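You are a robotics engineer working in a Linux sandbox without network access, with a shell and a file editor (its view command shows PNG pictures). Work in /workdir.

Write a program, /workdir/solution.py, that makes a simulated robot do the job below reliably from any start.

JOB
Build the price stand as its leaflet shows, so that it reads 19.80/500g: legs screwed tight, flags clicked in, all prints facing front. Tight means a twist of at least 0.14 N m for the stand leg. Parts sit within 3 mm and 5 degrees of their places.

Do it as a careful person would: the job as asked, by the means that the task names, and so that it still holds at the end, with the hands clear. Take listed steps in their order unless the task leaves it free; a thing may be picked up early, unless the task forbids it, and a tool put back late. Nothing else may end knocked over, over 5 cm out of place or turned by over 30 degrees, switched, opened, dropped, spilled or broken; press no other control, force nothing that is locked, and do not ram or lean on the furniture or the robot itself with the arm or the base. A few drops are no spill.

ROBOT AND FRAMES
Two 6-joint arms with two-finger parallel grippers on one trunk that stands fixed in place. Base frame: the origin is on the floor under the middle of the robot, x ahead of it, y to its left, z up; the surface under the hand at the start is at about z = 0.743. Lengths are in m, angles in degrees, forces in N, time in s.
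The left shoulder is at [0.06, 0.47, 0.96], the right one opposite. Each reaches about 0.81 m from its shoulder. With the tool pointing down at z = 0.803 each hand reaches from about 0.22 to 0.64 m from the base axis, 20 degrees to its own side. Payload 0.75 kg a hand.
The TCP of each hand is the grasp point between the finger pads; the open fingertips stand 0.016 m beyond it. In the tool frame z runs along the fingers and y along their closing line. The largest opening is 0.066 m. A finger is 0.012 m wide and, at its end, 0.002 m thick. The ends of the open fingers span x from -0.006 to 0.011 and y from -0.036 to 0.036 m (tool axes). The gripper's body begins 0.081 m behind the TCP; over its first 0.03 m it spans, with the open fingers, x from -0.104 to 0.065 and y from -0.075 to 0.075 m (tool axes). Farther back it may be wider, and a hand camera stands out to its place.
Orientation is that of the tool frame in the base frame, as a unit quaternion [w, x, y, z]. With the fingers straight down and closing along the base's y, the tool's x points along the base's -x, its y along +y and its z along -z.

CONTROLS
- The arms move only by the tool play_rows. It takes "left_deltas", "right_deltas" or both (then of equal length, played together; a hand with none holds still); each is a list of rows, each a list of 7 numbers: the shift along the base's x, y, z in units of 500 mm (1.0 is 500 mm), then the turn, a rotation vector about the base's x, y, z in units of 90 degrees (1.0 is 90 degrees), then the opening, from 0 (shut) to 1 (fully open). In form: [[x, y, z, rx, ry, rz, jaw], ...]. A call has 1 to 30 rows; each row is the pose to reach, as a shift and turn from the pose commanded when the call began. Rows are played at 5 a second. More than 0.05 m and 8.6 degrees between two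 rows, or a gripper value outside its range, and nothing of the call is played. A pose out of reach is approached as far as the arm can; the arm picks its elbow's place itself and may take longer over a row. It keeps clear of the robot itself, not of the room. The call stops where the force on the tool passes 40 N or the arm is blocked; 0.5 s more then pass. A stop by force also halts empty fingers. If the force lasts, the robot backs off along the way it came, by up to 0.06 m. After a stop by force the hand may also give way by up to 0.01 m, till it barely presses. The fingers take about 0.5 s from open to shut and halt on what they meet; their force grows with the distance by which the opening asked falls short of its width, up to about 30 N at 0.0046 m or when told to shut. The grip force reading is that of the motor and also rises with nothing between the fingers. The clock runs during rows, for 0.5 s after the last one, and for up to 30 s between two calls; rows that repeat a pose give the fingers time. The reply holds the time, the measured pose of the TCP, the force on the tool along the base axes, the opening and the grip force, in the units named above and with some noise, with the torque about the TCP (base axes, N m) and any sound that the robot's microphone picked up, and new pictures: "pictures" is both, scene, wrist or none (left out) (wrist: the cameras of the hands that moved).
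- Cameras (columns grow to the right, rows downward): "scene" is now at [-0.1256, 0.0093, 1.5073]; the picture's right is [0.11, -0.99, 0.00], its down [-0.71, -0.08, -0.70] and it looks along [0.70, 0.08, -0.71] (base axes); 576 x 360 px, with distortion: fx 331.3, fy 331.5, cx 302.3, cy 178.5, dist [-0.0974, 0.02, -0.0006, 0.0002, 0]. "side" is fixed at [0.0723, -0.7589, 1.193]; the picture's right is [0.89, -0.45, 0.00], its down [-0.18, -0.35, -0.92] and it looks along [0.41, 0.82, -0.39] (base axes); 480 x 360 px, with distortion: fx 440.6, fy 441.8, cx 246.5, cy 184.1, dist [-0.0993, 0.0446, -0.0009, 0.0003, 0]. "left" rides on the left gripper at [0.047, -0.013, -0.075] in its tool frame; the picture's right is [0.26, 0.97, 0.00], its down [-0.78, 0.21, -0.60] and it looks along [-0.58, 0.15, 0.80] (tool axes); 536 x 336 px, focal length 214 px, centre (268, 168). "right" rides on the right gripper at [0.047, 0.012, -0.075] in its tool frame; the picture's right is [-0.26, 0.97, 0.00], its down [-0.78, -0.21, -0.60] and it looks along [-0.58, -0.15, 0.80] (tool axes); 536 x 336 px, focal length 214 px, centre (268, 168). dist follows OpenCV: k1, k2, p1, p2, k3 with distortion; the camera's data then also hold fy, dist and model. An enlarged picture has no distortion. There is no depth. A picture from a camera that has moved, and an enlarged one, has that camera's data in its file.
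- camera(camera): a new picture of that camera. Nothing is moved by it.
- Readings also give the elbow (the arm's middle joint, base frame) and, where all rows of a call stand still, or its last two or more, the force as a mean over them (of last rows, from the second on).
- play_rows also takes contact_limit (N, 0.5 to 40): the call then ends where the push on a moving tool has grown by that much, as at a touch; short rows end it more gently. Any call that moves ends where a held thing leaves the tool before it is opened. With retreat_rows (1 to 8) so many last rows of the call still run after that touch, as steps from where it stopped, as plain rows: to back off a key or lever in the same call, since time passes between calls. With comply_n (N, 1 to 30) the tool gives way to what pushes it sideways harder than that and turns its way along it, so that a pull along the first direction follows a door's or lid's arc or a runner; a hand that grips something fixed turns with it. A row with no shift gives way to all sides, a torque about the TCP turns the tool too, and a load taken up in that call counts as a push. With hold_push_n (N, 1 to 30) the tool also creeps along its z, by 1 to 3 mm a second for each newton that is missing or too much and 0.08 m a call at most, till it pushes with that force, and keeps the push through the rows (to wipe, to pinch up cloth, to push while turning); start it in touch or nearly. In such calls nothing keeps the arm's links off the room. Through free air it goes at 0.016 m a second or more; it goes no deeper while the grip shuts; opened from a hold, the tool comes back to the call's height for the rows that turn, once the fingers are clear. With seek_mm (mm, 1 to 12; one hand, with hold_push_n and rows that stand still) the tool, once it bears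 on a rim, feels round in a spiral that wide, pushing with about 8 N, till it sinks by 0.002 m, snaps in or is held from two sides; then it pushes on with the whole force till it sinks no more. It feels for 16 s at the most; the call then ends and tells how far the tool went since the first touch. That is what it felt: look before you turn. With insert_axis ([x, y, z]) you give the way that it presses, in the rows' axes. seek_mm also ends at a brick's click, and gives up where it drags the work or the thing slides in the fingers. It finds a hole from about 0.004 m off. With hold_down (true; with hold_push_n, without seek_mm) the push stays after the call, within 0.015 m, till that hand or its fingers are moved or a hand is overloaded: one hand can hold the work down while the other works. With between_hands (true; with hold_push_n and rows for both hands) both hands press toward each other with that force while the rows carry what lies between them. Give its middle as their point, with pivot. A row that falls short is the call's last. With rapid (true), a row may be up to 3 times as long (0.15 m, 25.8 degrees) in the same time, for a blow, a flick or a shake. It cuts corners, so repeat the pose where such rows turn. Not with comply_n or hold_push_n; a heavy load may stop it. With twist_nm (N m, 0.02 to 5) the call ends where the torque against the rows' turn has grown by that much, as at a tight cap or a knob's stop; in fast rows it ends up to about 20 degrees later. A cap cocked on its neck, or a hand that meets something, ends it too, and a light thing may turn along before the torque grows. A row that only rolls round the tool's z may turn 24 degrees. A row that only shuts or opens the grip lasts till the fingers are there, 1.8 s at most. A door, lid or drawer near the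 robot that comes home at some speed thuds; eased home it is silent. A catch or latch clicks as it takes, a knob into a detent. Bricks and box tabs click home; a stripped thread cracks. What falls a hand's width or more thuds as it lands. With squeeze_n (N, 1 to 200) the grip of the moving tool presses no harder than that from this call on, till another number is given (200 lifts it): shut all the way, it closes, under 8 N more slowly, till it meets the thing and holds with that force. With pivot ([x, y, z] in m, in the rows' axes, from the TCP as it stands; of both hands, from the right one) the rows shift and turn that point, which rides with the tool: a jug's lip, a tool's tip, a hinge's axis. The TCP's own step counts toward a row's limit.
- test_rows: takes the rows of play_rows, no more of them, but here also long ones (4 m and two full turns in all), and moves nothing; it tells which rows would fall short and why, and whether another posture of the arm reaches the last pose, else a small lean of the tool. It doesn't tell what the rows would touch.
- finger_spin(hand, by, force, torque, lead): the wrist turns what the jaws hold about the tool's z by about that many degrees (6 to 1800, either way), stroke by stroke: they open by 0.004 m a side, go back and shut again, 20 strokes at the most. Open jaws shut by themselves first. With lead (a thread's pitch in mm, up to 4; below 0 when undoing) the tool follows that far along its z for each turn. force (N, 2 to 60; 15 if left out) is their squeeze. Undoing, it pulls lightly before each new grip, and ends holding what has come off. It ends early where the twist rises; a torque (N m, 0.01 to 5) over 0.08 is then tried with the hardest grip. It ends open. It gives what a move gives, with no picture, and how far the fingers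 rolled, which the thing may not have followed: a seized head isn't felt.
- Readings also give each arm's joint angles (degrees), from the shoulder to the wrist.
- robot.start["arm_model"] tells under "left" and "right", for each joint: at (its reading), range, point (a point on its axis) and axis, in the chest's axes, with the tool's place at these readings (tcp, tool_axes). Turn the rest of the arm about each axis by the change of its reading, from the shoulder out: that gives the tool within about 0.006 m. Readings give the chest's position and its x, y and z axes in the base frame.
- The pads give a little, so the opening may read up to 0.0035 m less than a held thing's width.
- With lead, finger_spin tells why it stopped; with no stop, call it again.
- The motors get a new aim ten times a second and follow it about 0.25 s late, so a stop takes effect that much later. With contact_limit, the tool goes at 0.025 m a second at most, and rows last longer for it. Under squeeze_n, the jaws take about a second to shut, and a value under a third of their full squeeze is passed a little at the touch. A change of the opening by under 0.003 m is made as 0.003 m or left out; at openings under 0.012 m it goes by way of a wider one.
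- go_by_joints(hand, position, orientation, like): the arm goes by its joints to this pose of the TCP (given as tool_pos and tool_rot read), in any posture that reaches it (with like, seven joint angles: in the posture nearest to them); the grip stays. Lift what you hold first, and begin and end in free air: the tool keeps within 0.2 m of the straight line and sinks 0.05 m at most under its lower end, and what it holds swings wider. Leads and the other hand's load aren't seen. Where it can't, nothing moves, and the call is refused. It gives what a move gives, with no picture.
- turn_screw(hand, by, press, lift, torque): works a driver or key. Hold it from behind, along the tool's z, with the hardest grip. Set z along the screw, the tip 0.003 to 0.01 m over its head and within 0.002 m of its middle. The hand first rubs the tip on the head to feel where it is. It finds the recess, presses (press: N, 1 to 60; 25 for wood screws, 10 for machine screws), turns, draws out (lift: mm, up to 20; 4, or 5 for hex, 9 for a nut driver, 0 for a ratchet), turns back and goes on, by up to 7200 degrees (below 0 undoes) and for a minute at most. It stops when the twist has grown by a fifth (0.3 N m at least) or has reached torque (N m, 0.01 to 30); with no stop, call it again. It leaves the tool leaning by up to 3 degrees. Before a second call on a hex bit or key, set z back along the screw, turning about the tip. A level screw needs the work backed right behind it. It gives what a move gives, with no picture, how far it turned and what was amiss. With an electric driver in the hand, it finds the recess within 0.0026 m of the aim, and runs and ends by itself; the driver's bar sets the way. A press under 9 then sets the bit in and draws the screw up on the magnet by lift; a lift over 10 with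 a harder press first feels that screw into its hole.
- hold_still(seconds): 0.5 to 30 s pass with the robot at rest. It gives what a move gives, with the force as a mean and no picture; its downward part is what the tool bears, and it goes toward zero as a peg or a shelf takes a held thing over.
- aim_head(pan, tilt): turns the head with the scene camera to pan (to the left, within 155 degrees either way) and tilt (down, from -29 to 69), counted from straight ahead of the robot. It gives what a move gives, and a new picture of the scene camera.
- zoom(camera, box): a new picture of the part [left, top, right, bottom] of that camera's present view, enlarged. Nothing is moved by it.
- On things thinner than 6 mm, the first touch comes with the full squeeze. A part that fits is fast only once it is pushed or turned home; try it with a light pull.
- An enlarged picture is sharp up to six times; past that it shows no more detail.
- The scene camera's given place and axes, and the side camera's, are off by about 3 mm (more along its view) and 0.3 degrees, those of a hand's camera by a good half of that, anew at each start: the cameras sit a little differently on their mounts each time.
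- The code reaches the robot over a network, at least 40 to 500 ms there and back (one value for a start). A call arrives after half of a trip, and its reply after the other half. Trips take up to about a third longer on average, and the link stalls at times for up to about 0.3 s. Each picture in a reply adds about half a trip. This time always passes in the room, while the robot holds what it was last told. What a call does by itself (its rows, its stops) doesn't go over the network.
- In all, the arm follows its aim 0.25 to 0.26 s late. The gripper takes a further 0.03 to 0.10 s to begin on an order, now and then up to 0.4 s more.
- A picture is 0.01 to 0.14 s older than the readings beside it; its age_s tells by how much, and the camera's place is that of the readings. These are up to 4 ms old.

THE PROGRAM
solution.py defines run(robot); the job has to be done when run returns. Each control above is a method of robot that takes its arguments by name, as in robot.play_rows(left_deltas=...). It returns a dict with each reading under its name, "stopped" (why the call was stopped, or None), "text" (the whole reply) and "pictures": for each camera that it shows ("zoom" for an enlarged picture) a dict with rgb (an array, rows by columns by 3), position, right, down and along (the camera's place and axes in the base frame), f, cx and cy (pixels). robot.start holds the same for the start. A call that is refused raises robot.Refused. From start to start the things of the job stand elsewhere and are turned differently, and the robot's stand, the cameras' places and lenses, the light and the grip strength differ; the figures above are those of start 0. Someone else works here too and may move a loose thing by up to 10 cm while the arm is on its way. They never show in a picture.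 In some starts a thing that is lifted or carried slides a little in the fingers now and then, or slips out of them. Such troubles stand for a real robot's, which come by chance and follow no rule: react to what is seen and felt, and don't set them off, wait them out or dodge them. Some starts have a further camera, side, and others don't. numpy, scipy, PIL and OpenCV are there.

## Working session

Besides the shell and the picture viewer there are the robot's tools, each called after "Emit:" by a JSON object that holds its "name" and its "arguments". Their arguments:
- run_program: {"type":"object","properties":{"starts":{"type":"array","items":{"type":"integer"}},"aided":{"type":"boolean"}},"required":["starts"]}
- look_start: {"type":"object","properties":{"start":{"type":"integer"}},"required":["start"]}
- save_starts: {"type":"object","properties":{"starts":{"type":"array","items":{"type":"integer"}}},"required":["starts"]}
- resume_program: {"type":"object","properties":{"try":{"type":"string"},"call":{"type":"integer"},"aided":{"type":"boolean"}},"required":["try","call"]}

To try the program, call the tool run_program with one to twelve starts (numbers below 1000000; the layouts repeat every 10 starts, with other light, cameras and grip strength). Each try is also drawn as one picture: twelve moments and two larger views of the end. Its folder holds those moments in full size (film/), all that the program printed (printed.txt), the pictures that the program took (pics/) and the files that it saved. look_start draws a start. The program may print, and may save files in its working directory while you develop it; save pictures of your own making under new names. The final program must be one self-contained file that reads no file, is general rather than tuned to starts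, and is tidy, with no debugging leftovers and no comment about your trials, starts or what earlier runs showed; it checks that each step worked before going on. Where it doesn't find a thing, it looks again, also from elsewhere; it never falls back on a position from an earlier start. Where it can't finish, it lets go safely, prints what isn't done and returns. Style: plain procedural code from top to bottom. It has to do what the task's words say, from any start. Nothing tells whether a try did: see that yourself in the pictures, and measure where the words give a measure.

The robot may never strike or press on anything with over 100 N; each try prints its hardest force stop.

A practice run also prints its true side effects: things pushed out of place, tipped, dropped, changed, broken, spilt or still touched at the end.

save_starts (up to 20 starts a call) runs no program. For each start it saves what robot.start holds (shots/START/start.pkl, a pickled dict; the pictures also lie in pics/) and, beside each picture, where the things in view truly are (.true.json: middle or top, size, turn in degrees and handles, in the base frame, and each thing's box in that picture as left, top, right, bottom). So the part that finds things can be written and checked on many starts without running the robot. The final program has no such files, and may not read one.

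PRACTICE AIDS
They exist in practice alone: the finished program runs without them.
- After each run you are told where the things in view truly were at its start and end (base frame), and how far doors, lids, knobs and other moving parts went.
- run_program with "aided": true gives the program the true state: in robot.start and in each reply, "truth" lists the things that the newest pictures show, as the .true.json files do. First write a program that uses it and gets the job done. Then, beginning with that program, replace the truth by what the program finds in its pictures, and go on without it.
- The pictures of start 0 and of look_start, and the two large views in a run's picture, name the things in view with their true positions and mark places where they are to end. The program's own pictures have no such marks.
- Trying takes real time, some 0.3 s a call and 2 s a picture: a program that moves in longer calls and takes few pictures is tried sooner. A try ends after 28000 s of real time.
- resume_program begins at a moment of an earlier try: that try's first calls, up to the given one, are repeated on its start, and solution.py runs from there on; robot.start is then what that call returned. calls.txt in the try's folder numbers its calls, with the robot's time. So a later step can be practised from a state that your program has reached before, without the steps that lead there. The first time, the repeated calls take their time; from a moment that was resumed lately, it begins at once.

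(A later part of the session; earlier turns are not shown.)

```bash
cd /workdir && cat src/p1.py src/p2.py
```

```text
"""Builds the price stand of the leaflet so that it reads 19.80/500g.

Lengths are in mm. Poses are 4 x 4 matrices in the frame of the work board: its origin is the
middle of the board's top, x points away from the robot, y to the left and z up.
"""
import cv2
import numpy as np
from scipy.optimize import linear_sum_assignment
from scipy.spatial.transform import Rotation

DEG = np.pi / 180
EX, EY, EZ = np.eye(3)
HANDS = ("left", "right")
OTHER = {"left": "right", "right": "left"}
SIDE = {"left": 1, "right": -1}
rng = np.random.default_rng(0)


# ---------------------------------------------------------------------------- poses

def unit(v):
    return v / np.maximum(np.linalg.norm(v, axis=-1, keepdims=True), 1e-12)


def rot(v):
    v = np.array(v, float)
    return Rotation.from_rotvec(v.reshape(-1, 3)).as_matrix().reshape(v.shape[:-1] + (3, 3))


def rotvec(R):
    return Rotation.from_matrix(R.reshape(-1, 3, 3)).as_rotvec().reshape(R.shape[:-2] + (3,))


def pose(p=(0, 0, 0), R=np.eye(3)):
    p = np.asarray(p, float)
    T = np.zeros(np.broadcast_shapes(p.shape[:-1], R.shape[:-2]) + (4, 4))
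    T[..., :3, :3], T[..., :3, 3], T[..., 3, 3] = R, p, 1
    return T


def turn(axis, angle):
    return pose(R=rot(np.multiply.outer(angle, axis)))


def up(height):
    return pose(np.multiply.outer(height, EZ))


def inv(T):
    R = np.swapaxes(T[..., :3, :3], -1, -2)
    return pose(-(R @ T[..., :3, 3:])[..., 0], R)


def apply(T, points):
    points = np.asarray(points, float)
    shift = T[..., :3, 3] if points.ndim == 1 else T[..., None, :3, 3]
    return points @ np.swapaxes(T[..., :3, :3], -1, -2) + shift


def twist(d, centre=np.zeros(3)):
    """The motion that turns by d[3:] about the centre and shifts by d[:3]."""
    d = np.asarray(d, float)
    return pose(centre + d[..., :3], rot(d[..., 3:])) @ pose(-centre)


def between(A, B, centre):
    """The shift of the centre and the turn that take pose A to pose B."""
    M = B @ inv(A)
    return np.concatenate([apply(M, centre) - centre, rotvec(M[..., :3, :3])], -1)


def adjoint(T):
    R = T[:3, :3]
    return np.block([[R, np.cross(T[:3, 3], R.T).T], [np.zeros((3, 3)), R]])


def angle(R):
    return np.arccos(np.clip((np.trace(R[..., :3, :3], axis1=-2, axis2=-1) - 1) / 2, -1, 1))


# ---------------------------------------------------------------------------- shapes
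# An edge sample is a row of point, tangent and the normals of the two faces that meet there.
# A box is (x0, x1, y0, y1, z0, z1). A lathe is (x, y, [(radius, z), ...]) from the bottom up.

def line(a, b, n1, n2):
    a, b = np.array(a, float), np.array(b, float)
    length = np.linalg.norm(b - a)
    count = max(1, round(length - 1.5))
    part = (0.75 + (np.arange(count) + 0.5) / count * (length - 1.5)) / length
    return np.c_[a + part[:, None] * (b - a), np.tile(np.r_[unit(b - a), n1, n2], (count, 1))]


def arc(centre, radius, start, end, n1, n2):
    """Each normal is given by its outward and its upward part."""
    count = max(2, int(radius * (end - start)))
    a = start + (np.arange(count) + 0.5) / count * (end - start)
    out = np.c_[np.cos(a), np.sin(a), 0 * a]
    return np.c_[centre + radius * out, np.cross(EZ, out),
                 n1[0] * out + n1[1] * EZ, n2[0] * out + n2[1] * EZ]


def rim(x0, x1, y0, y1, z, radius=0, face=1, hole=False):
    r, top = radius, face * EZ
    edges = [line((x, y0 + r, z), (x, y1 - r, z), top, top if hole else s * EX)
             for x, s in ((x0, -1), (x1, 1))]
    edges += [line((x0 + r, y, z), (x1 - r, y, z), top, top if hole else s * EY)
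              for y, s in ((y0, -1), (y1, 1))]
    corners = ((x1 - r, y1 - r), (x0 + r, y1 - r), (x0 + r, y0 + r), (x1 - r, y0 + r))
    if radius > 2:
        edges += [arc(c + (z,), r, k * np.pi / 2, (k + 1) * np.pi / 2, (0, face), (1, 0))
                  for k, c in enumerate(corners)]
    return np.vstack(edges)


def block(x0, x1, y0, y1, z0, z1, radius=0):
    edges = [rim(x0, x1, y0, y1, z1, radius), rim(x0, x1, y0, y1, z0, radius, -1)]
    if radius == 0:
        edges += [line((x, y, z0), (x, y, z1), s * EX, t * EY)
                  for x, s in ((x0, -1), (x1, 1)) for y, t in ((y0, -1), (y1, 1))]
    return np.vstack(edges)


def plate(outline, half):
    """The edges of both faces of an upright plate with this outline in y and z."""
    edges = []
    for a, b in zip(outline, np.roll(outline, -1, 0)):
        out = unit(np.array([0, b[1] - a[1], a[0] - b[0]]))
        edges += [line((s * half, *a), (s * half, *b), s * EX, out) for s in (-1, 1)]
    return np.vstack(edges)


def make_shape(edges, boxes, lathes=(), colour=None):
    """Boxes hold the whole part, for collisions; cores lie inside it and hide its own edges."""
    edges, boxes = list(edges), [np.array(b, float) for b in boxes]
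    cores = [b + np.tile([0.8, -0.8], 3) for b in boxes]
    for x, y, profile in lathes:
        profile = np.array(profile, float)
        steps = np.diff(np.r_[[(0, profile[0, 1])], profile, [(0, profile[-1, 1])]], axis=0)
        normals = unit(steps[:, ::-1] * (1, -1))
        for (r, z), n1, n2 in zip(profile, normals, normals[1:]):
            bend = n1[0] * n2[1] - n1[1] * n2[0]
            if bend < 0:
                n1 = n2 = (1, 0)
            if abs(bend) > 0.3:
                edges.append(arc((x, y, z), r, 0, 2 * np.pi, n1, n2))
        for (r0, z0), (r1, z1) in zip(profile, profile[1:]):
            if z1 > z0:
                r, c = max(r0, r1), 0.7 * min(r0, r1)
                boxes.append(np.array([x - r, x + r, y - r, y + r, z0, z1]))
                cores.append(np.array([x - c, x + c, y - c, y + c, z0, z1 - 0.5]))
    boxes = np.array(boxes)
    low, high = boxes[:, ::2].min(0), boxes[:, 1::2].max(0)
    corners = np.array([(x, y, z) for x in (low[0], high[0]) for y in (low[1], high[1])
                        for z in (low[2], high[2])])
    return dict(edges=np.vstack(edges), boxes=boxes, cores=np.array(cores), lathes=lathes,
                colour=colour, corners=corners, centre=(low + high) / 2,
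                radius=float(np.linalg.norm(high - low) / 2))


def limbs(lathes, eye):
    """The outlines of turned parts as they are seen from the eye."""
    edges = [np.zeros((0, 12))]
    for x, y, profile in lathes:
        bearing, distance = np.arctan2(eye[1] - y, eye[0] - x), np.hypot(eye[0] - x, eye[1] - y)
        for (r0, z0), (r1, z1) in zip(profile, profile[1:]):
            if r0 == r1 and distance > 2 * r0:
                for a in bearing + np.array([-1, 1]) * np.arccos(r0 / distance):
                    out = np.array([np.cos(a), np.sin(a), 0])
                    foot = (x, y, 0) + r0 * out
                    edges.append(line(foot + z0 * EZ, foot + z1 * EZ, unit(eye - foot), out))
    return np.vstack(edges)


MAT_TOP, TABLE_TOP = -8.0, -11.0
FOOT_TOP, STUD_TOP, STUD_Y = 12.0, 24.0, 80.0
LEG_SHOULDER, LEG_TOP = 50.0, 63.0
RAIL_TOP, POCKET_DEPTH, SLOT_DEPTH, PIN_LENGTH = 34.0, 14.2, 14.2, 12.0
POCKET_X, SLOT_X, HOLE_Y = -9.0, 11.0, 136.0
POCKETS = {"yuan": (102, 30), "one": (68, 30), "nine": (34, 30), "point": (7, 16),
           "eight": (-20, 30), "zero": (-54, 30), "weight": (-95, 44)}
RACK_SLOTS = [(x, y) for x in range(-116, 117, 58) for y in (-225, 225)]


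def board_shape():
    fixtures = [((-135, 136, y - 29, y + 29, 0, 11.8), 2) for y in (-225.4, 225.4)]
    fixtures += [((-140, -110, y - 15, y + 15, 0, 16), 4) for y in (-60, 60)]
    fixtures += [((129.5, 150.5, -105, 105, 0, 17.8), 3)]
    edges = [rim(-160, 160, -260, 260, 0, 12), rim(-170, 230, -290, 290, MAT_TOP, 16)]
    edges += [block(*box, radius) for box, radius in fixtures]
    edges += [rim(x - 6, x + 6, y - 16, y + 16, 11.8, hole=True) for x, y in RACK_SLOTS]
    slabs = [(-160, 160, -260, 260, -40, 0), (-170, 230, -290, 290, -40, MAT_TOP)]
    return make_shape(edges, slabs + [box for box, _ in fixtures])


def foot_shape():
    stud = [(4, FOOT_TOP), (4, STUD_TOP - 1), (3, STUD_TOP)]
    return make_shape([block(-42.5, 42.5, -110, 110, 0, 11.4, 15)],
                      [(-42.5, 42.5, -100, 100, 0, FOOT_TOP), (-33, 33, -110, 110, 0, FOOT_TOP)],
                      [(0, y, stud) for y in (-STUD_Y, STUD_Y)], "dark")


def leg_shape():
    profile = [(14, 0), (14, 16), (9, 20), (9, LEG_SHOULDER), (5, LEG_SHOULDER),
               (5, LEG_TOP - 2), (3.5, LEG_TOP)]
    return make_shape([], [], [(0, 0, profile)], "steel")


def rail_shape():
    box = (-19, 19, -150, 150, 0, RAIL_TOP)
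    edges = [block(*box, 2), rim(SLOT_X - 3.1, SLOT_X + 3.1, -95.7, 95.7, RAIL_TOP, hole=True)]
    edges += [rim(POCKET_X - 5.7, POCKET_X + 5.7, y - w / 2 - 0.4, y + w / 2 + 0.4, RAIL_TOP,
                  hole=True) for y, w in POCKETS.values()]
    edges += [arc((0, y, RAIL_TOP), 4.76, 0, 2 * np.pi, (0, 1), (0, 1)) for y in (-HOLE_Y, HOLE_Y)]
    return make_shape(edges, [box], colour="dark")


def box_shape(box, colour):
    return make_shape([block(*box)], [box], colour=colour)


def flag_shape(radii, colour):
    a = np.arange(len(radii)) * 2 * np.pi / len(radii)
    outline = np.c_[np.cos(a), np.sin(a)] * np.array(radii)[:, None] + (0, 112)
    r = max(radii)
    head = [(-2.5, 2.5, -r * w, r * w, 112 - r * h, 112 + r * h)
            for w, h in ((1, 0.45), (0.8, 0.8), (0.45, 1))]
    stem = [(3.5, -PIN_LENGTH), (4.5, 1.5 - PIN_LENGTH), (4.5, 0), (7, 0), (7, 42), (3, 46),
            (3, 112 - r)]
    shape = make_shape([plate(outline, 2.5)], head, [(0, 0, stem)], colour)
    shape["cores"][:3] = (-1.7, 1.7, -15, 15, 97, 127)
    return shape


SHAPES = {
    "board": board_shape(), "foot": foot_shape(), "leg": leg_shape(), "rail": rail_shape(),
    "card": box_shape((-2.5, 2.5, -95, 95, 0, 125), "red"),
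    "star": flag_shape([31, 23] * 12, "orange"), "round": flag_shape([28] * 40, "green"),
    **{f"tile{w}": box_shape((-5, 5, -w / 2, w / 2, -28, 28), "yellow") for w in (16, 30, 44)},
}
# The rest of the workplace: table, leaflets, the tray side, and the bin with its walls and sign.
SURROUNDINGS = np.array([(-215, 600, -900, 900, -80, TABLE_TOP), (420, 600, -900, 900, -40, 900),
                         (255, 600, -275, 900, -40, 330), (250, 600, -900, -510, -40, 330),
                         (-150, 600, 345, 900, -40, 60), (-165, 55, 320, 900, -40, 9),
                         (-150, 160, -900, -322, -40, 7), (-135, 5, -900, -345, -40, 86),
                         (59, 69, -900, -331, -40, 48), (100, 108, -900, -329, -40, 100),
                         (137, 149, -900, -376, -40, 166), (-200, 600, -900, -590, -40, 90)], float)
# The robot's own deck with the margin that the arms keep from it, in the base frame.
DECK = np.array([(-300, 184, -630, 630, 600, 845)], float)


# ---------------------------------------------------------------------------- the arms

CHAIN = (((0, 0, 0), EZ), ((0, 0, 0), EY), ((59.55, 0, 300), EY), ((0, 0, 300), EZ),
         ((0, 0, 0), EY), ((0, 0, 0), EZ))
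HAND_LENGTH, FULL_OPENING = 199.7, 66.0
FINGERTIP = np.array([2.25, 0, 16])
JOINT_RANGE = np.radians([(-170, 170), (-100, 66), (14, 170), (-150, 150), (10, 121), (-170, 170)])


def shoulder(hand):
    return np.array([60, 470 * SIDE[hand], 960.0])


def joint_signs(hand):
    return np.array([-SIDE[hand], 1, 1, -SIDE[hand], 1, -SIDE[hand]])


def links(hand, q):
    """The frames of the six links and of the tool, in the robot's base frame."""
    q = q * joint_signs(hand)
    frames = [pose(shoulder(hand))]
    for j, (shift, axis) in enumerate(CHAIN):
        frames.append(frames[-1] @ pose(shift, rot(np.multiply.outer(q[..., j], axis))))
    return frames[1:] + [frames[-1] @ up(HAND_LENGTH)]


def jacobian(hand, frames):
    axes = np.array([T[:3, :3] @ axis for T, (_, axis) in zip(frames, CHAIN)])
    axes *= joint_signs(hand)[:, None]
    return np.c_[np.cross([T[:3, 3] for T in frames[:6]], axes), axes].T


def joints_for(hand, T):
    """The joint angles for tool poses in the base frame; nan where the wrist is out of reach."""
    wrist = T[..., :3, 3] - HAND_LENGTH * T[..., :3, 2] - shoulder(hand)
    out, height = np.hypot(wrist[..., 0], wrist[..., 1]), wrist[..., 2]
    upper, crank = np.hypot(59.55, 300), np.arctan2(59.55, 300)
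    cosine = (out ** 2 + height ** 2 - upper ** 2 - 300 ** 2) / (600 * upper)
    bend = np.arccos(np.clip(cosine, -1, 1))
    waist = np.arctan2(wrist[..., 1], wrist[..., 0])
    lift = np.arctan2(out, height) - np.arctan2(300 * np.sin(bend), upper + 300 * np.cos(bend))
    M = inv(turn(EZ, waist) @ turn(EY, lift + bend)) @ T
    q = np.stack([waist, lift - crank, bend + crank, np.arctan2(M[..., 1, 2], M[..., 0, 2]),
                  np.arccos(np.clip(M[..., 2, 2], -1, 1)),
                  np.arctan2(M[..., 2, 1], -M[..., 2, 0])], -1)
    return np.where(np.abs(cosine)[..., None] < 1, q * joint_signs(hand), np.nan)


def joint_room(q):
    """How far the joints stay inside their working range; negative if they do not."""
    room = np.minimum(q - JOINT_RANGE[:, 0], JOINT_RANGE[:, 1] - q).min(-1)
    return np.nan_to_num(room, nan=-1)


def joint_torques(hand, frames, forces):
    """The torques (N m) from forces, each given as the last joint before it, point and force."""
    J = jacobian(hand, frames)
    return sum((np.arange(6) <= last) * (np.r_[force, np.cross(point, force)] @ J)
               for last, point, force in forces) / 1000


def weight_torques(hand, frames):
    top, elbow, wrist = (T[:3, 3] for T in frames[1:4])
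    return joint_torques(hand, frames, [(1, (top + elbow) / 2, -7.84 * EZ),
                                        (2, (elbow + wrist) / 2, -7.35 * EZ),
                                        (5, apply(frames[5], (-8, 0, 85)), -7.35 * EZ)])


def finger_balls():
    """Balls (x, y, z, radius) that fill one finger; y counts outward from its grip."""
    levels = (16.3, 0, -31, -47, -75)
    spans = ((-2.5, -8.3, -19.2, -28, -20), (7, 10.7, 17, 26, 20),
             (0.5, 2, 5.3, 6.3, 7.5), (3, 11, 24, 27, 27))
    balls = []
    for z in (14.9, 11.7, 7.5, 2.5, -4, -11, -19, -28, -38, -50, -64):
        x0, x1, y0, y1 = (np.interp(-z, np.negative(levels), span) for span in spans)
        r = (y1 - y0) / 2
        for x in np.linspace(x0 + r, x1 - r, int((x1 - x0) / (2.2 * r)) + 1):
            balls.append((x, y0 + r, z, r))
    return np.array(balls)


FINGER_BALLS = finger_balls()
PALM_BALLS = np.array([(x, y, -85.5, 15) for x in (-8, 5) for y in np.linspace(-63, 63, 8)]
                      + [(x, y, z, 15) for x, z in ((-97, -111), (-78, -119)) for y in (-11, 11)]
                      + [(-28, 0, -92, 16), (-15, 0, -115, 32), (-53, 0, -125, 20),
                         (0, 0, -150, 37), (0, 0, -195, 42)], float)


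def hand_balls(hand, opening):
    finger = FINGER_BALLS + (0, opening / 2, 0, 0)
    camera = [(52, -12 * SIDE[hand], -81, 19), (30, -6 * SIDE[hand], -86, 12)]
    return np.vstack([finger, finger * (1, -1, 1, 1), PALM_BALLS, camera])


def arm_balls(frames, balls):
    """The middles and radii of the balls on the tool and of those along the arm."""
< truncated lines 348-599 >
...ball lies between it and the eye."""
    rays = eye - points
    length = np.linalg.norm(rays, axis=1)
    rays /= length[:, None]
    out = np.zeros(len(points), bool)

    def passes(middles, radii):
        along = rays @ middles.T - (rays * points).sum(1)[:, None]
        reach = np.clip(along, 0, length[:, None])
        square = (middles ** 2).sum(1) - 2 * points @ middles.T + (points ** 2).sum(1)[:, None]
        return square - reach * (2 * along - reach) < radii ** 2

    if boxes:
        poses, halves = np.array([T for T, _ in boxes]), np.array([h for _, h in boxes]) + grow
        i, j = np.nonzero(passes(inv(poses)[:, :3, 3], np.linalg.norm(halves, axis=1)))
        start = np.einsum("nij,nj->ni", poses[j, :3, :3], points[i]) + poses[j, :3, 3]
        way = np.einsum("nij,nj->ni", poses[j, :3, :3], rays[i]) + 1e-12
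        mid, span = -start / way, halves[j] / np.abs(way)
        enter, leave = (mid - span).max(1), (mid + span).min(1)
        out[i[np.maximum(enter, 0.3) < np.minimum(leave, length[i])]] = True
    if balls is not None:
        middles, radii = balls
        away = np.linalg.norm(middles - eye, axis=1) > radii + 15
        out |= passes(middles[away], 1.1 * radii[away] + 1.2).any(1)
    return out


# ---------------------------------------------------------------------------- pictures

def project(view, points):
    """Pixel places and depths of points in a view without distortion."""
    c = apply(inv(view["T"]), points)
    depth = np.maximum(c[..., 2:], 1)
    return view["f"] * c[..., :2] / depth + (view["cx"] - 0.5, view["cy"] - 0.5), depth[..., 0]


def pixels_per_mm(view, point):
    return view["f"] / np.linalg.norm(view["T"][:3, 3] - point, axis=-1)


def in_frame(view, pixels, border=4):
    size = np.array(view["rgb"].shape[1::-1])
    return ((pixels > border) & (pixels < size - 1 - border)).all(-1)


def lens_pixels(camera, points):
    """Where points lie in the camera's own whole picture."""
    lens = state["lens"][camera]
    c = apply(inv(where(camera)), points)
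    xy = np.clip(c[:, :2] / np.maximum(c[:, 2:], 1), -1.5, 1.5)
    k1, k2 = lens.get("dist", (0, 0))[:2]
    r2 = (xy ** 2).sum(1, keepdims=True)
    return lens["f"] * xy * (1 + k1 * r2 + k2 * r2 ** 2) + (lens["cx"], lens["cy"])


def snap(camera, box):
    reply = state["robot"].zoom(camera=camera.split()[0], box=[int(b) for b in box])
    return make_view(camera, reply["pictures"]["zoom"])


def make_view(camera, picture):
    view = {key: picture[key] for key in ("rgb", "f", "cx", "cy")}
    tones = cv2.GaussianBlur(np.sqrt(view["rgb"].astype(np.float32) + 4), (0, 0), 0.7)
    view.update(camera=camera, T=where(camera), tones=tones, balls=robot_balls(), fields={})
    return view


def box_round(camera, points, most=6.0, border=6):
    """The part of a camera's picture that holds the points, enlarged at most so many times."""
    size = np.array(state["lens"][camera]["rgb"].shape[1::-1])
    pixels = np.clip(lens_pixels(camera, points), 0, size)
    low, high = pixels.min(0) - border, pixels.max(0) + border
    half = size / 2 * np.clip(((high - low) / size).max(), 1 / most, 1)
    centre = np.clip((low + high) / 2, half, size - half)
    return np.round(np.r_[centre - half, centre + half])


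def sample(image, pixels, border=cv2.BORDER_REPLICATE):
    flat = pixels.reshape(-1, 2).astype(np.float32)
    rows = np.pad(flat, ((0, 256 - len(flat) % 256), (0, 0))).reshape(-1, 256, 2)
    values = cv2.remap(image, rows, None, cv2.INTER_LINEAR, borderMode=border)
    return values.reshape((-1,) + image.shape[2:])[:len(flat)].reshape(pixels.shape[:-1] + image.shape[2:])


def edge_field(view, blur):
    """How strongly and in which direction each pixel lies on an edge, spread by a blur."""
    fields = view["fields"]
    if not fields:
        smooth = cv2.GaussianBlur(view["tones"], (0, 0), 0.6)
        gx, gy = (cv2.Sobel(smooth, cv2.CV_32F, *d) / 8 for d in ((1, 0), (0, 1)))
        xx, yy, xy = (gx * gx).sum(2), (gy * gy).sum(2), (gx * gy).sum(2)
        power, bearing = xx + yy, np.arctan2(2 * xy, xx - yy) / 2
        pixels = np.indices(power.shape, np.float32)[::-1].transpose(1, 2, 0)
        across = np.dstack([np.cos(bearing), np.sin(bearing)])
        crest = power >= np.maximum(sample(power, pixels + across), sample(power, pixels - across))
        fields[0] = np.dstack([xx - yy, 2 * xy]) * (crest / (power + 0.15 ** 2))[..., None]
    if blur not in fields:
        field = 2.5 * blur * cv2.GaussianBlur(fields[0], (0, 0), blur)
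        fields[blur] = field / np.maximum(np.hypot(field[..., :1], field[..., 1:]), 1)
    return fields[blur]


def edge_agreement(view, pixels, tangents, blur):
    field = sample(edge_field(view, blur), pixels, cv2.BORDER_CONSTANT)
    tx, ty = tangents[..., 0], tangents[..., 1]
    return field[..., 0] * (ty * ty - tx * tx) - field[..., 1] * 2 * tx * ty


def seen_edges(view, shape, T, boxes, most=320, balls=True):
    """The edge samples of a shape at pose T that the view shows, in the board's frame."""
    eye = apply(inv(T), view["T"][:3, 3])
    edges = np.vstack([shape["edges"], limbs(shape["lathes"], eye)])
    toward = unit(eye - edges[:, :3])
    facing = np.einsum("nij,nj->ni", edges[:, 6:].reshape(-1, 2, 3), toward)
    edges = edges[(facing.max(1) > 0.08) & (np.abs((toward * edges[:, 3:6]).sum(1)) < 0.95)]
    edges = np.c_[apply(T, edges[:, :3]),
                  (edges[:, 3:].reshape(-1, 3) @ T[:3, :3].T).reshape(-1, 9)]
    pixels, depth = project(view, edges[:, :3])
    keep = in_frame(view, pixels) & (depth > 15)
    edges, pixels = edges[keep], pixels[keep]
    if len(edges) > 1:
        run = np.cumsum(np.minimum(np.linalg.norm(np.diff(pixels, axis=0), axis=1), 6))
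        edges = edges[np.unique(run // max(2.5, run[-1] / most / 1.5), return_index=True)[1]]
    eye = view["T"][:3, 3]
    edges = edges[~hidden(edges[:, :3], eye, placed_boxes(T, shape["cores"]))]
    return edges[~hidden(edges[:, :3], eye, boxes, view["balls"] if balls else None, 0.2)]


def edge_lines(view, edges, centre):
    """Pixels and outward normals of edge samples, and how the pixels move with a twist."""
    points, R = edges[:, :3], view["T"][:3, :3]
    pixels, depth = project(view, points)
    slope = (pixels + 0.5 - (view["cx"], view["cy"])) / view["f"]
    G = (R.T[:2] - slope[:, :, None] * R[:, 2]) * (view["f"] / depth)[:, None, None]
    tangents = unit(np.einsum("nij,nj->ni", G, edges[:, 3:6]))
    normals = tangents[:, ::-1] * (1, -1)
    outward = np.einsum("ni,nij,nj->n", normals, G, edges[:, 6:9] + edges[:, 9:])
    normals *= np.where(outward < 0, -1, 1)[:, None]
    return pixels, normals, np.concatenate([G, np.cross((points - centre)[:, None], G)], 2)


def nearest_edges(view, pixels, normals, spread):
    """How far along each normal the likeliest edge lies, and its strength."""
    steps = np.arange(-int(2 * spread) - 3, int(2 * spread) + 4)
    across = pixels[:, None] + steps[:, None] * normals[:, None]
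    along = (normals[:, ::-1] * (1, -1))[:, None]
    tones = sum(sample(view["tones"], across + k * along) for k in (-1.5, 0, 1.5)) / 3
    slope = np.linalg.norm(tones[:, 2:] - tones[:, :-2], axis=2) / 2
    a, b, c = slope[:, :-2], slope[:, 1:-1], slope[:, 2:]
    steps = steps[2:-2]
    score = ((b >= a) & (b > c) & (b > 0.06)) * np.sqrt(np.minimum(b, 1))
    score = score * np.exp(-0.5 * (steps / spread) ** 2)
    best = (np.arange(len(pixels)), score.argmax(1))
    a, b, c = a[best], b[best], c[best]
    shift = steps[best[1]] + 0.5 * (a - c) / np.minimum(a - 2 * b + c, -1e-6)
    return np.where(score[best] > 0, shift, 9), np.where(score[best] > 0, b, 0)


def search(score, mean, cov, rounds=6, count=500):
    """Narrows a cloud of guesses down to the best; score also gets the cloud's covariance."""
    weights = np.linspace(1, 0.1, 20) ** 2
    for k in range(rounds):
        values, axes = np.linalg.eigh(cov)
        noise = rng.standard_normal((count * (3 if k == 0 else 1), len(mean)))
        guesses = mean + (noise * np.sqrt(np.maximum(values, 0))) @ axes.T
        best = guesses[np.argsort(-score(guesses, cov))[:20]]
        mean, cov = weights @ best / weights.sum(), np.cov(best.T) + 0.1 * cov
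    return mean


def pixel_spread(J, cov):
    return np.sqrt(np.median(np.einsum("nij,jk,nik->n", J, cov, J)))


def fit_edges(views, shape, T, centre, prior, boxes, balls=True):
    """Moves a shape from pose T onto its edges in the views, within a prior about the centre."""
    def edges_at(d):
        found = [(v, seen_edges(v, shape, twist(d, centre) @ T, boxes, balls=balls)) for v in views]
        return [(v, edges) for v, edges in found if len(edges) >= 8]

    def lines_at(d):
        M = twist(d, centre) @ inv(twist(listed, centre))
        return [(v, *edge_lines(v, np.c_[apply(M, e[:, :3]), e[:, 3:]], centre + d[:3]))
                for v, e in shown]

    def score(guesses, cov):
        total = 0
        for view, pixels, normals, J in lines:
            k = slice(None, None, 1 + len(pixels) * len(lines) // 260)
            blur = float(np.clip(2 ** round(np.log2(pixel_spread(J, cov) / 6 + 0.01)), 1, 8))
            moved = pixels[k] + (J[k] @ (guesses - d).T).transpose(2, 0, 1)
            total = total + edge_agreement(view, moved, normals[k, ::-1] * (1, -1), blur).mean(1)
        return total / len(lines) - 0.002 * (guesses @ stiffness * guesses).sum(1)

    d = listed = np.zeros(6)
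    stiffness = np.linalg.inv(prior + np.diag((1e-3 * LOOSE) ** 2))
    shown = edges_at(d)
    if sum(len(edges) for _, edges in shown) < 20:
        return None
    lines = lines_at(d)
    spread = max(pixel_spread(J, prior) for *_, J in lines)
    for share in (1, 0.3):
        if spread * share > 2.5:
            d = listed = search(score, d, prior * share ** 2)
            shown = edges_at(d)
            if not shown:
                return None
            lines = lines_at(d)
    for reach in (3, 2, 1.5, 1.2, 1.2)[0 if spread > 1.5 else 2:]:
        rows, shifts, strengths = [], [], []
        for view, pixels, normals, J in lines_at(d):
            shift, strength = nearest_edges(view, pixels, normals, reach)
            rows.append(np.c_[np.einsum("ni,nij->nj", normals, J), np.ones(len(J))])
            shifts.append(shift)
            strengths.append(strength)
        J, shift, strength = np.vstack(rows), np.hstack(shifts), np.hstack(strengths)
        trust = np.minimum(strength / 0.4, 1) * min(2.0, 120 * len(rows) / len(J))
        step = np.zeros(7)
        for _ in range(3):
            weights = trust / (1 + ((shift - J @ step) / (0.6 * reach)) ** 2)
            H, g = (J.T * weights) @ J, (J.T * weights) @ shift
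            H[6, 6] += 1 / 0.35 ** 2
            info, pull = H[:6, :6] - np.outer(H[6, :6], H[6, :6]) / H[6, 6], g[:6] - H[6, :6] * g[6] / H[6, 6]
            step[:6] = np.linalg.solve(info + stiffness, pull - stiffness @ d)
            step[6] = (g[6] - H[6, :6] @ step[:6]) / H[6, 6]
        d = d + step[:6]
    close = (np.abs(shift - J @ step) < 1.2) & (strength > 0)
    K = J[:, :3]
    few = np.eye(3) * (K ** 2).sum() * (0.01 + 3 / len(K))
    weakest = np.linalg.eigvals(np.linalg.solve(K.T @ K + few, K[close].T @ K[close] + few)).real.min()
    fine = max(0.08, 0.2 / pixels_per_mm(views[0], centre))
    floor = np.diag(np.repeat([fine, 1.25 * fine / min(shape["radius"], 150)], 3) ** 2)
    soften = np.linalg.inv(np.eye(6) + info @ floor)
    return dict(T=twist(d, centre) @ T, info=soften @ info, pull=soften @ (pull - info @ step[:6]),
                support=float(min(close.mean(), weakest + 0.1)), count=len(close), surprise=d @ stiffness @ d)


def track(view, name):
    """Fits a part to a view, more freely if it seems to have shifted. None if it hardly shows."""
    camera, shape, boxes = view["camera"], shape_of(name), screens(name)
    view["T"], T, centre = where(camera), where(name), middle(name)
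    prior = doubt(name, camera, centre)
    fit = fit_edges([view], shape, T, centre, prior, boxes)
    if fit is None:
        return None
    if held(name):
        grip = where(parent_of(name)) @ pose(FINGERTIP - 4 * EZ)
        shifts = [(LOOSE * (2, 1, 2, 2, 3, 2), grip), (LOOSE * (5, 1, 5, 3, 12, 3), grip)]
    elif name == "board":
        shifts = [(LOOSE * (2, 2, 0, 0, 0, 0.7), pose(centre))] * (fit["support"] < 0.6)
    else:
        shifts = [(ROCKING, heel(name))] * (name == "card" or parent_of(name) == "rail")
        shifts += [(LOOSE * (3, 3, 0.3, 0.3, 0.3, 3), pose(centre))]
        shifts += [(LOOSE * (2, 2, 2, 5, 5, 5), pose(centre))] * (shape["radius"] < 120)
    for spread, axes in shifts:
        if fit["support"] < 0.75 or fit["surprise"] > 20:
            M = adjoint(pose(-centre) @ axes) * spread
            again = fit_edges([view], shape, T, centre, prior + M @ M.T, boxes)
            if again and again["support"] > 0.72 and again["surprise"] < 20 and (
                    again["support"] > fit["support"] + 0.15 or fit["surprise"] > 20):
                loosen("base" if name == "board" else name, spread, axes)
                fit = again
                break
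    if fit["support"] > 0.55 and fit["surprise"] < 30:
        if fit["support"] > 0.7:
            read_tile(view, name, fit["T"])
        absorb(name, camera, centre, inv(view["T"]) @ fit["T"], fit["info"], fit["pull"])
        view["T"] = where(camera)
    return fit


def track_all(view, last=None):
    """Fits the board and all parts that a view shows, from the largest to the one of interest."""
    fits = {}
    for name in sorted(filter(known, parts), key=lambda n: (n == last, -shape_of(n)["radius"])):
        pixels, depth = project(view, corners(name))
        size = view["rgb"].shape[1::-1]
        if depth.max() > 20 and (pixels.max(0) > 0).all() and (pixels.min(0) < size).all():
            fits[name] = track(view, name)
    return {name: fit["support"] for name, fit in fits.items() if fit}


def finger_shape(opening):
    outline = (((7.26, 4.31, 16.82), (15.53, 21.38, -23.51)),
               ((-2.27, 0.61, 15.77), (-19.16, 5.3, -31)),
               ((6.99, 0.51, 16.36), (-2.49, 0.48, 15.89)))
    edges = [line(*((np.array(ends) + (0, opening / 2, 0)) * (1, s, 1)), -EZ, out * (1, s, 1))
             for s in (-1, 1) for ends, out in zip(outline, (EY, -EY, 2 * EZ))]
    return make_shape(edges, [(0, 2, 0, 2, -100, -98)])


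def calibrate_mount(hand):
    """Finds how the hand's camera sits, from the outlines of the open fingers."""
    camera, shape = hand + " camera", finger_shape(arms[hand]["opening"])
    for _ in range(2):
        points = apply(where(hand), shape["edges"][:, :3])
        view = snap(camera, box_round(camera, points))
        T = where(hand)
        fit = fit_edges([view], shape, T, T[:3, 3], doubt(hand, camera, T[:3, 3]), [], False)
        if fit and fit["support"] > 0.6:
            absorb(hand, camera, T[:3, 3], inv(view["T"]) @ fit["T"], fit["info"], fit["pull"])
            return fit
    return None
```

```bash
cd /workdir && sed -n 345,352p src/p1.py && sed -n 1,250p src/p2.py
```

```text
def arm_balls(frames, balls):
    """The middles and radii of the balls on the tool and of those along the arm."""
    top, elbow, wrist = (T[..., None, :3, 3] for T in frames[1:4])
    along = np.linspace(0, 1, 7)[:-1, None]
    middles = [apply(frames[6], balls[:, :3]), elbow + along * (wrist - elbow),
               top + along * (elbow - top)]
    return np.concatenate(middles, -2), np.r_[balls[:, 3], [48] * 6, [55] * 6]


# ---------------------------------------------------------------------------- what is known
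# One Kalman filter holds all uncertain poses as a tree: the robot's base, the errors of its
# joints and cameras, and each part, which hangs on the board, on another part or on a hand.

NODE_LIMIT = 36
FLEX = np.array([0, 0, -0.08, -0.3, -0.3, -0.3]) * DEG
READING_NOISE = np.array([0.5, 0.5, 0.5, 0.12 * DEG, 0.12 * DEG, 0.12 * DEG])
RESTING = np.array([1, 1, 0.03, 0.03 * DEG, 0.03 * DEG, DEG])
LOOSE = np.array([1, 1, 1, DEG, DEG, DEG])
ROCKING = LOOSE * (0.3, 0.3, 0.3, 0.7, 3, 0.3)
SEATED = LOOSE * (0.4, 0.4, 0.2, 0.1, 0.1, 0.25)
state = {}
nodes = {}
parts = {}
arms = {}


def add_node(name, parent, T):
    drop_node(name)
    first = min(set(range(0, 6 * NODE_LIMIT, 6)) - {n["at"].start for n in nodes.values()})
    nodes[name] = dict(parent=parent, T=T, at=slice(first, first + 6))


def drop_node(name):
    if name in nodes:
        at = nodes.pop(name)["at"]
        state["cov"][at] = state["cov"][:, at] = 0


def frame(name):
    """The pose of a node, and how it moves with the errors in the filter."""
    if name == "board":
        return np.eye(4), np.zeros((6, 6 * NODE_LIMIT))
    node = nodes[name]
    T, A = frame(node["parent"])
    if "arm" in node:
        frames = links(node["arm"], arms[node["arm"]]["bent"] + node["T"])
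        A[:, node["at"]] = adjoint(T) @ jacobian(node["arm"], frames)
        return T @ frames[6], A
    T = T @ node["T"]
    A[:, node["at"]] = adjoint(T)
    return T, A


def where(name):
    return frame(name)[0]


def shape_of(name):
    return SHAPES[parts[name]["kind"]]


def middle(name):
    return apply(where(name), shape_of(name)["centre"])


def corners(name):
    return apply(where(name), shape_of(name)["corners"])


def heel(name):
    """The axes of a part at its lower end, about which it rocks when it stands."""
    return where(name) @ up(shape_of(name)["corners"][0, 2])


def loosen(name, spread, axes=None):
    """Adds doubt about a node, along and about the given axes, or else those of the board."""
    axes = pose(middle(name)) if axes is None else axes
    M, at = adjoint(inv(where(name)) @ axes), nodes[name]["at"]
    state["cov"][at, at] += (M * np.square(spread)) @ M.T


def put_part(name, kind, T, spread, parent="board", axes=None):
    add_node(name, parent, inv(where(parent)) @ T)
    parts.setdefault(name, {}).update(kind=kind, lost=False)
    loosen(name, spread, axes)


def drop_part(name):
    for child in [n for n in nodes if parent_of(n) == name]:
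        hang(child, "board")
    drop_node(name)
    parts.pop(name, None)


def known(name):
    """Tells whether a part has been found, and neither it nor what it sits on is lost."""
    if name == "board" or name in HANDS:
        return True
    return name in parts and not parts[name]["lost"] and known(parent_of(name))


def parent_of(name):
    return nodes[name]["parent"] if name in nodes else None


def held(name):
    return parent_of(name) in HANDS


def hang(name, parent):
    """Lets a part move with another node from now on."""
    (T, A), (P, B), at = frame(name), frame(parent), nodes[name]["at"]
    M = np.eye(6 * NODE_LIMIT)
    M[at] = adjoint(inv(T)) @ (A - B)
    state["cov"] = M @ state["cov"] @ M.T
    nodes[name].update(parent=parent, T=inv(P) @ T)


def relative(name, other, centre):
    (T, A), (C, B) = frame(name), frame(other)
    return T, C, adjoint(pose(-centre)) @ (A - B)


def doubt(name, other, centre):
    A = relative(name, other, centre)[2]
    return A @ state["cov"] @ A.T


def absorb(name, other, centre, seen, info, pull=np.zeros(6)):
    """Takes in a measurement of one node's pose in the frame of another."""
    moved = np.zeros(6 * NODE_LIMIT)
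    for _ in range(2):
        T, C, A = relative(name, other, centre)
        spread = state["cov"] @ A.T
        gain = spread @ np.linalg.inv(np.eye(6) + info @ A @ spread)
        step = gain @ (pull + info @ (between(T, C @ seen, centre) + A @ moved)) - moved
        moved += step
        for node in nodes.values():
            d = step[node["at"]]
            node["T"] = node["T"] + d if "arm" in node else node["T"] @ twist(d)
    cov = state["cov"] - gain @ info @ spread.T
    state["cov"] = (cov + cov.T) / 2


def pin_down(name, T, spread):
    """Takes in that a part must have this pose on what it sits on."""
    absorb(name, parent_of(name), middle(name), T, np.diag(spread ** -2.0))


def note_joints(hand, q):
    """Takes new joint readings; what was learnt about their noise fades as the hand moves."""
    arm, frames = arms[hand], links(hand, q)
    if "q" in arm:
        moved = np.abs(q - arm["q"]).max() / DEG
        keep = np.exp(-moved / 5) * (1 - 0.2 * min(moved / 0.2, 1))
        node, cov = nodes[hand], state["cov"]
        node["T"] = twist(keep * between(np.eye(4), node["T"], np.zeros(3)))
        cov[node["at"]] *= keep
        cov[:, node["at"]] *= keep
        cov[node["at"], node["at"]] += np.diag((1 - keep ** 2) * READING_NOISE ** 2)
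        at = nodes[hand + " joints"]["at"]
        cov[at, at] += np.eye(6) * moved * (0.002 * DEG) ** 2
    arm.update(q=q, bent=q + FLEX * weight_torques(hand, frames))


def read_pose(reply, hand):
    R = Rotation.from_quat(np.roll(reply[hand + "_tool_rot"], -1)).as_matrix()
    return pose(1000 * np.array(reply[hand + "_tool_pos"]), R)


def note(reply):
    """Takes in the readings of a reply; tool pose and joint angles together are the finest."""
    state["reply"] = reply
    state["snaps"] += reply.get("text", "").count("snap")
    for hand in HANDS:
        q = np.radians(np.delete(reply[hand + "_joint angles"], 2))
        frames, T = links(hand, q), read_pose(reply, hand)
        weights = 0.0006 / np.repeat([0.12, 0.0007], 3)
        J = weights[:, None] * adjoint(pose(-T[:3, 3])) @ jacobian(hand, frames)
        miss = weights * between(frames[6], T, T[:3, 3])
        note_joints(hand, q + np.linalg.solve(J.T @ J + np.eye(6), J.T @ miss))
        arms[hand]["opening"] = 1000 * reply[hand + "_gripper_width"]
    return reply


def camera_pose(picture):
    R = Rotation.from_matrix(np.c_[picture["right"], picture["down"], picture["along"]])
    return pose(1000 * np.array(picture["position"]), R.as_matrix())


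def begin(robot):
    """Sets the filter up from the first readings, with the board's place still open."""
    for table in (state, nodes, parts, arms):
        table.clear()
    state.update(robot=robot, cov=np.zeros((6 * NODE_LIMIT,) * 2), lens={}, snaps=0, knocks=0)
    parts["board"] = dict(kind="board", lost=False)
    add_node("base", "board", np.eye(4))
    for hand in HANDS:
        arms[hand] = dict(jaw=FULL_OPENING, held=None, command=None, aim=None, trim=np.zeros(6))
    note(robot.start)
    for hand in HANDS:
        picture, camera = robot.start["pictures"][hand], hand + " camera"
        state["lens"][camera] = picture
        add_node(hand + " joints", "base", np.zeros(6))
        nodes[hand + " joints"]["arm"] = hand
        at = nodes[hand + " joints"]["at"]
        state["cov"][at, at] = np.diag(np.radians([0.8, 0.5, 0.5, 2, 2, 2.5]) ** 2)
        add_node(hand, hand + " joints", np.eye(4))
        loosen(hand, READING_NOISE, where(hand))
        add_node(camera, hand, inv(read_pose(robot.start, hand)) @ camera_pose(picture))
        loosen(camera, LOOSE * np.repeat([2.5, 0.25], 3), where(camera))


def note_fixed_camera(name, picture):
    state["lens"][name] = picture
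    add_node(name, "base", camera_pose(picture))
    loosen(name, LOOSE * np.array([3.5, 3.5, 6, 0.35, 0.35, 0.35]), where(name))


# ---------------------------------------------------------------------------- solids

def placed_boxes(T, boxes):
    """Boxes as their inverse poses and half sizes."""
    low, high = boxes[:, ::2], boxes[:, 1::2]
    return list(zip(inv(T @ pose((low + high) / 2)), (high - low) / 2))


def solids(without=()):
    return [box for name in parts if name not in without
            for box in placed_boxes(where(name), shape_of(name)["boxes"])]


def screens(name=None):
    """The solids that may hide a part from a camera."""
    return solids([other for other in parts if other == name or not known(other)])


def true_links(hand, q):
    base = where("base")
    return [base @ T for T in links(hand, q + joint_error(hand))]


def joint_error(hand):
    return nodes[hand + " joints"]["T"] + arms[hand]["bent"] - arms[hand]["q"]


def robot_balls(hands=HANDS):
    both = [arm_balls(true_links(h, arms[h]["q"]), hand_balls(h, arms[h]["opening"]))
            for h in hands]
    return np.vstack([middles for middles, _ in both]), np.hstack([radii for _, radii in both])


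def hidden(points, eye, boxes, balls=None, grow=0.0):
    """Tells for each point whether a box or a ball lies between it and the eye."""
    rays = eye - points
    length = np.linalg.norm(rays, axis=1)
    rays /= length[:, None]
```

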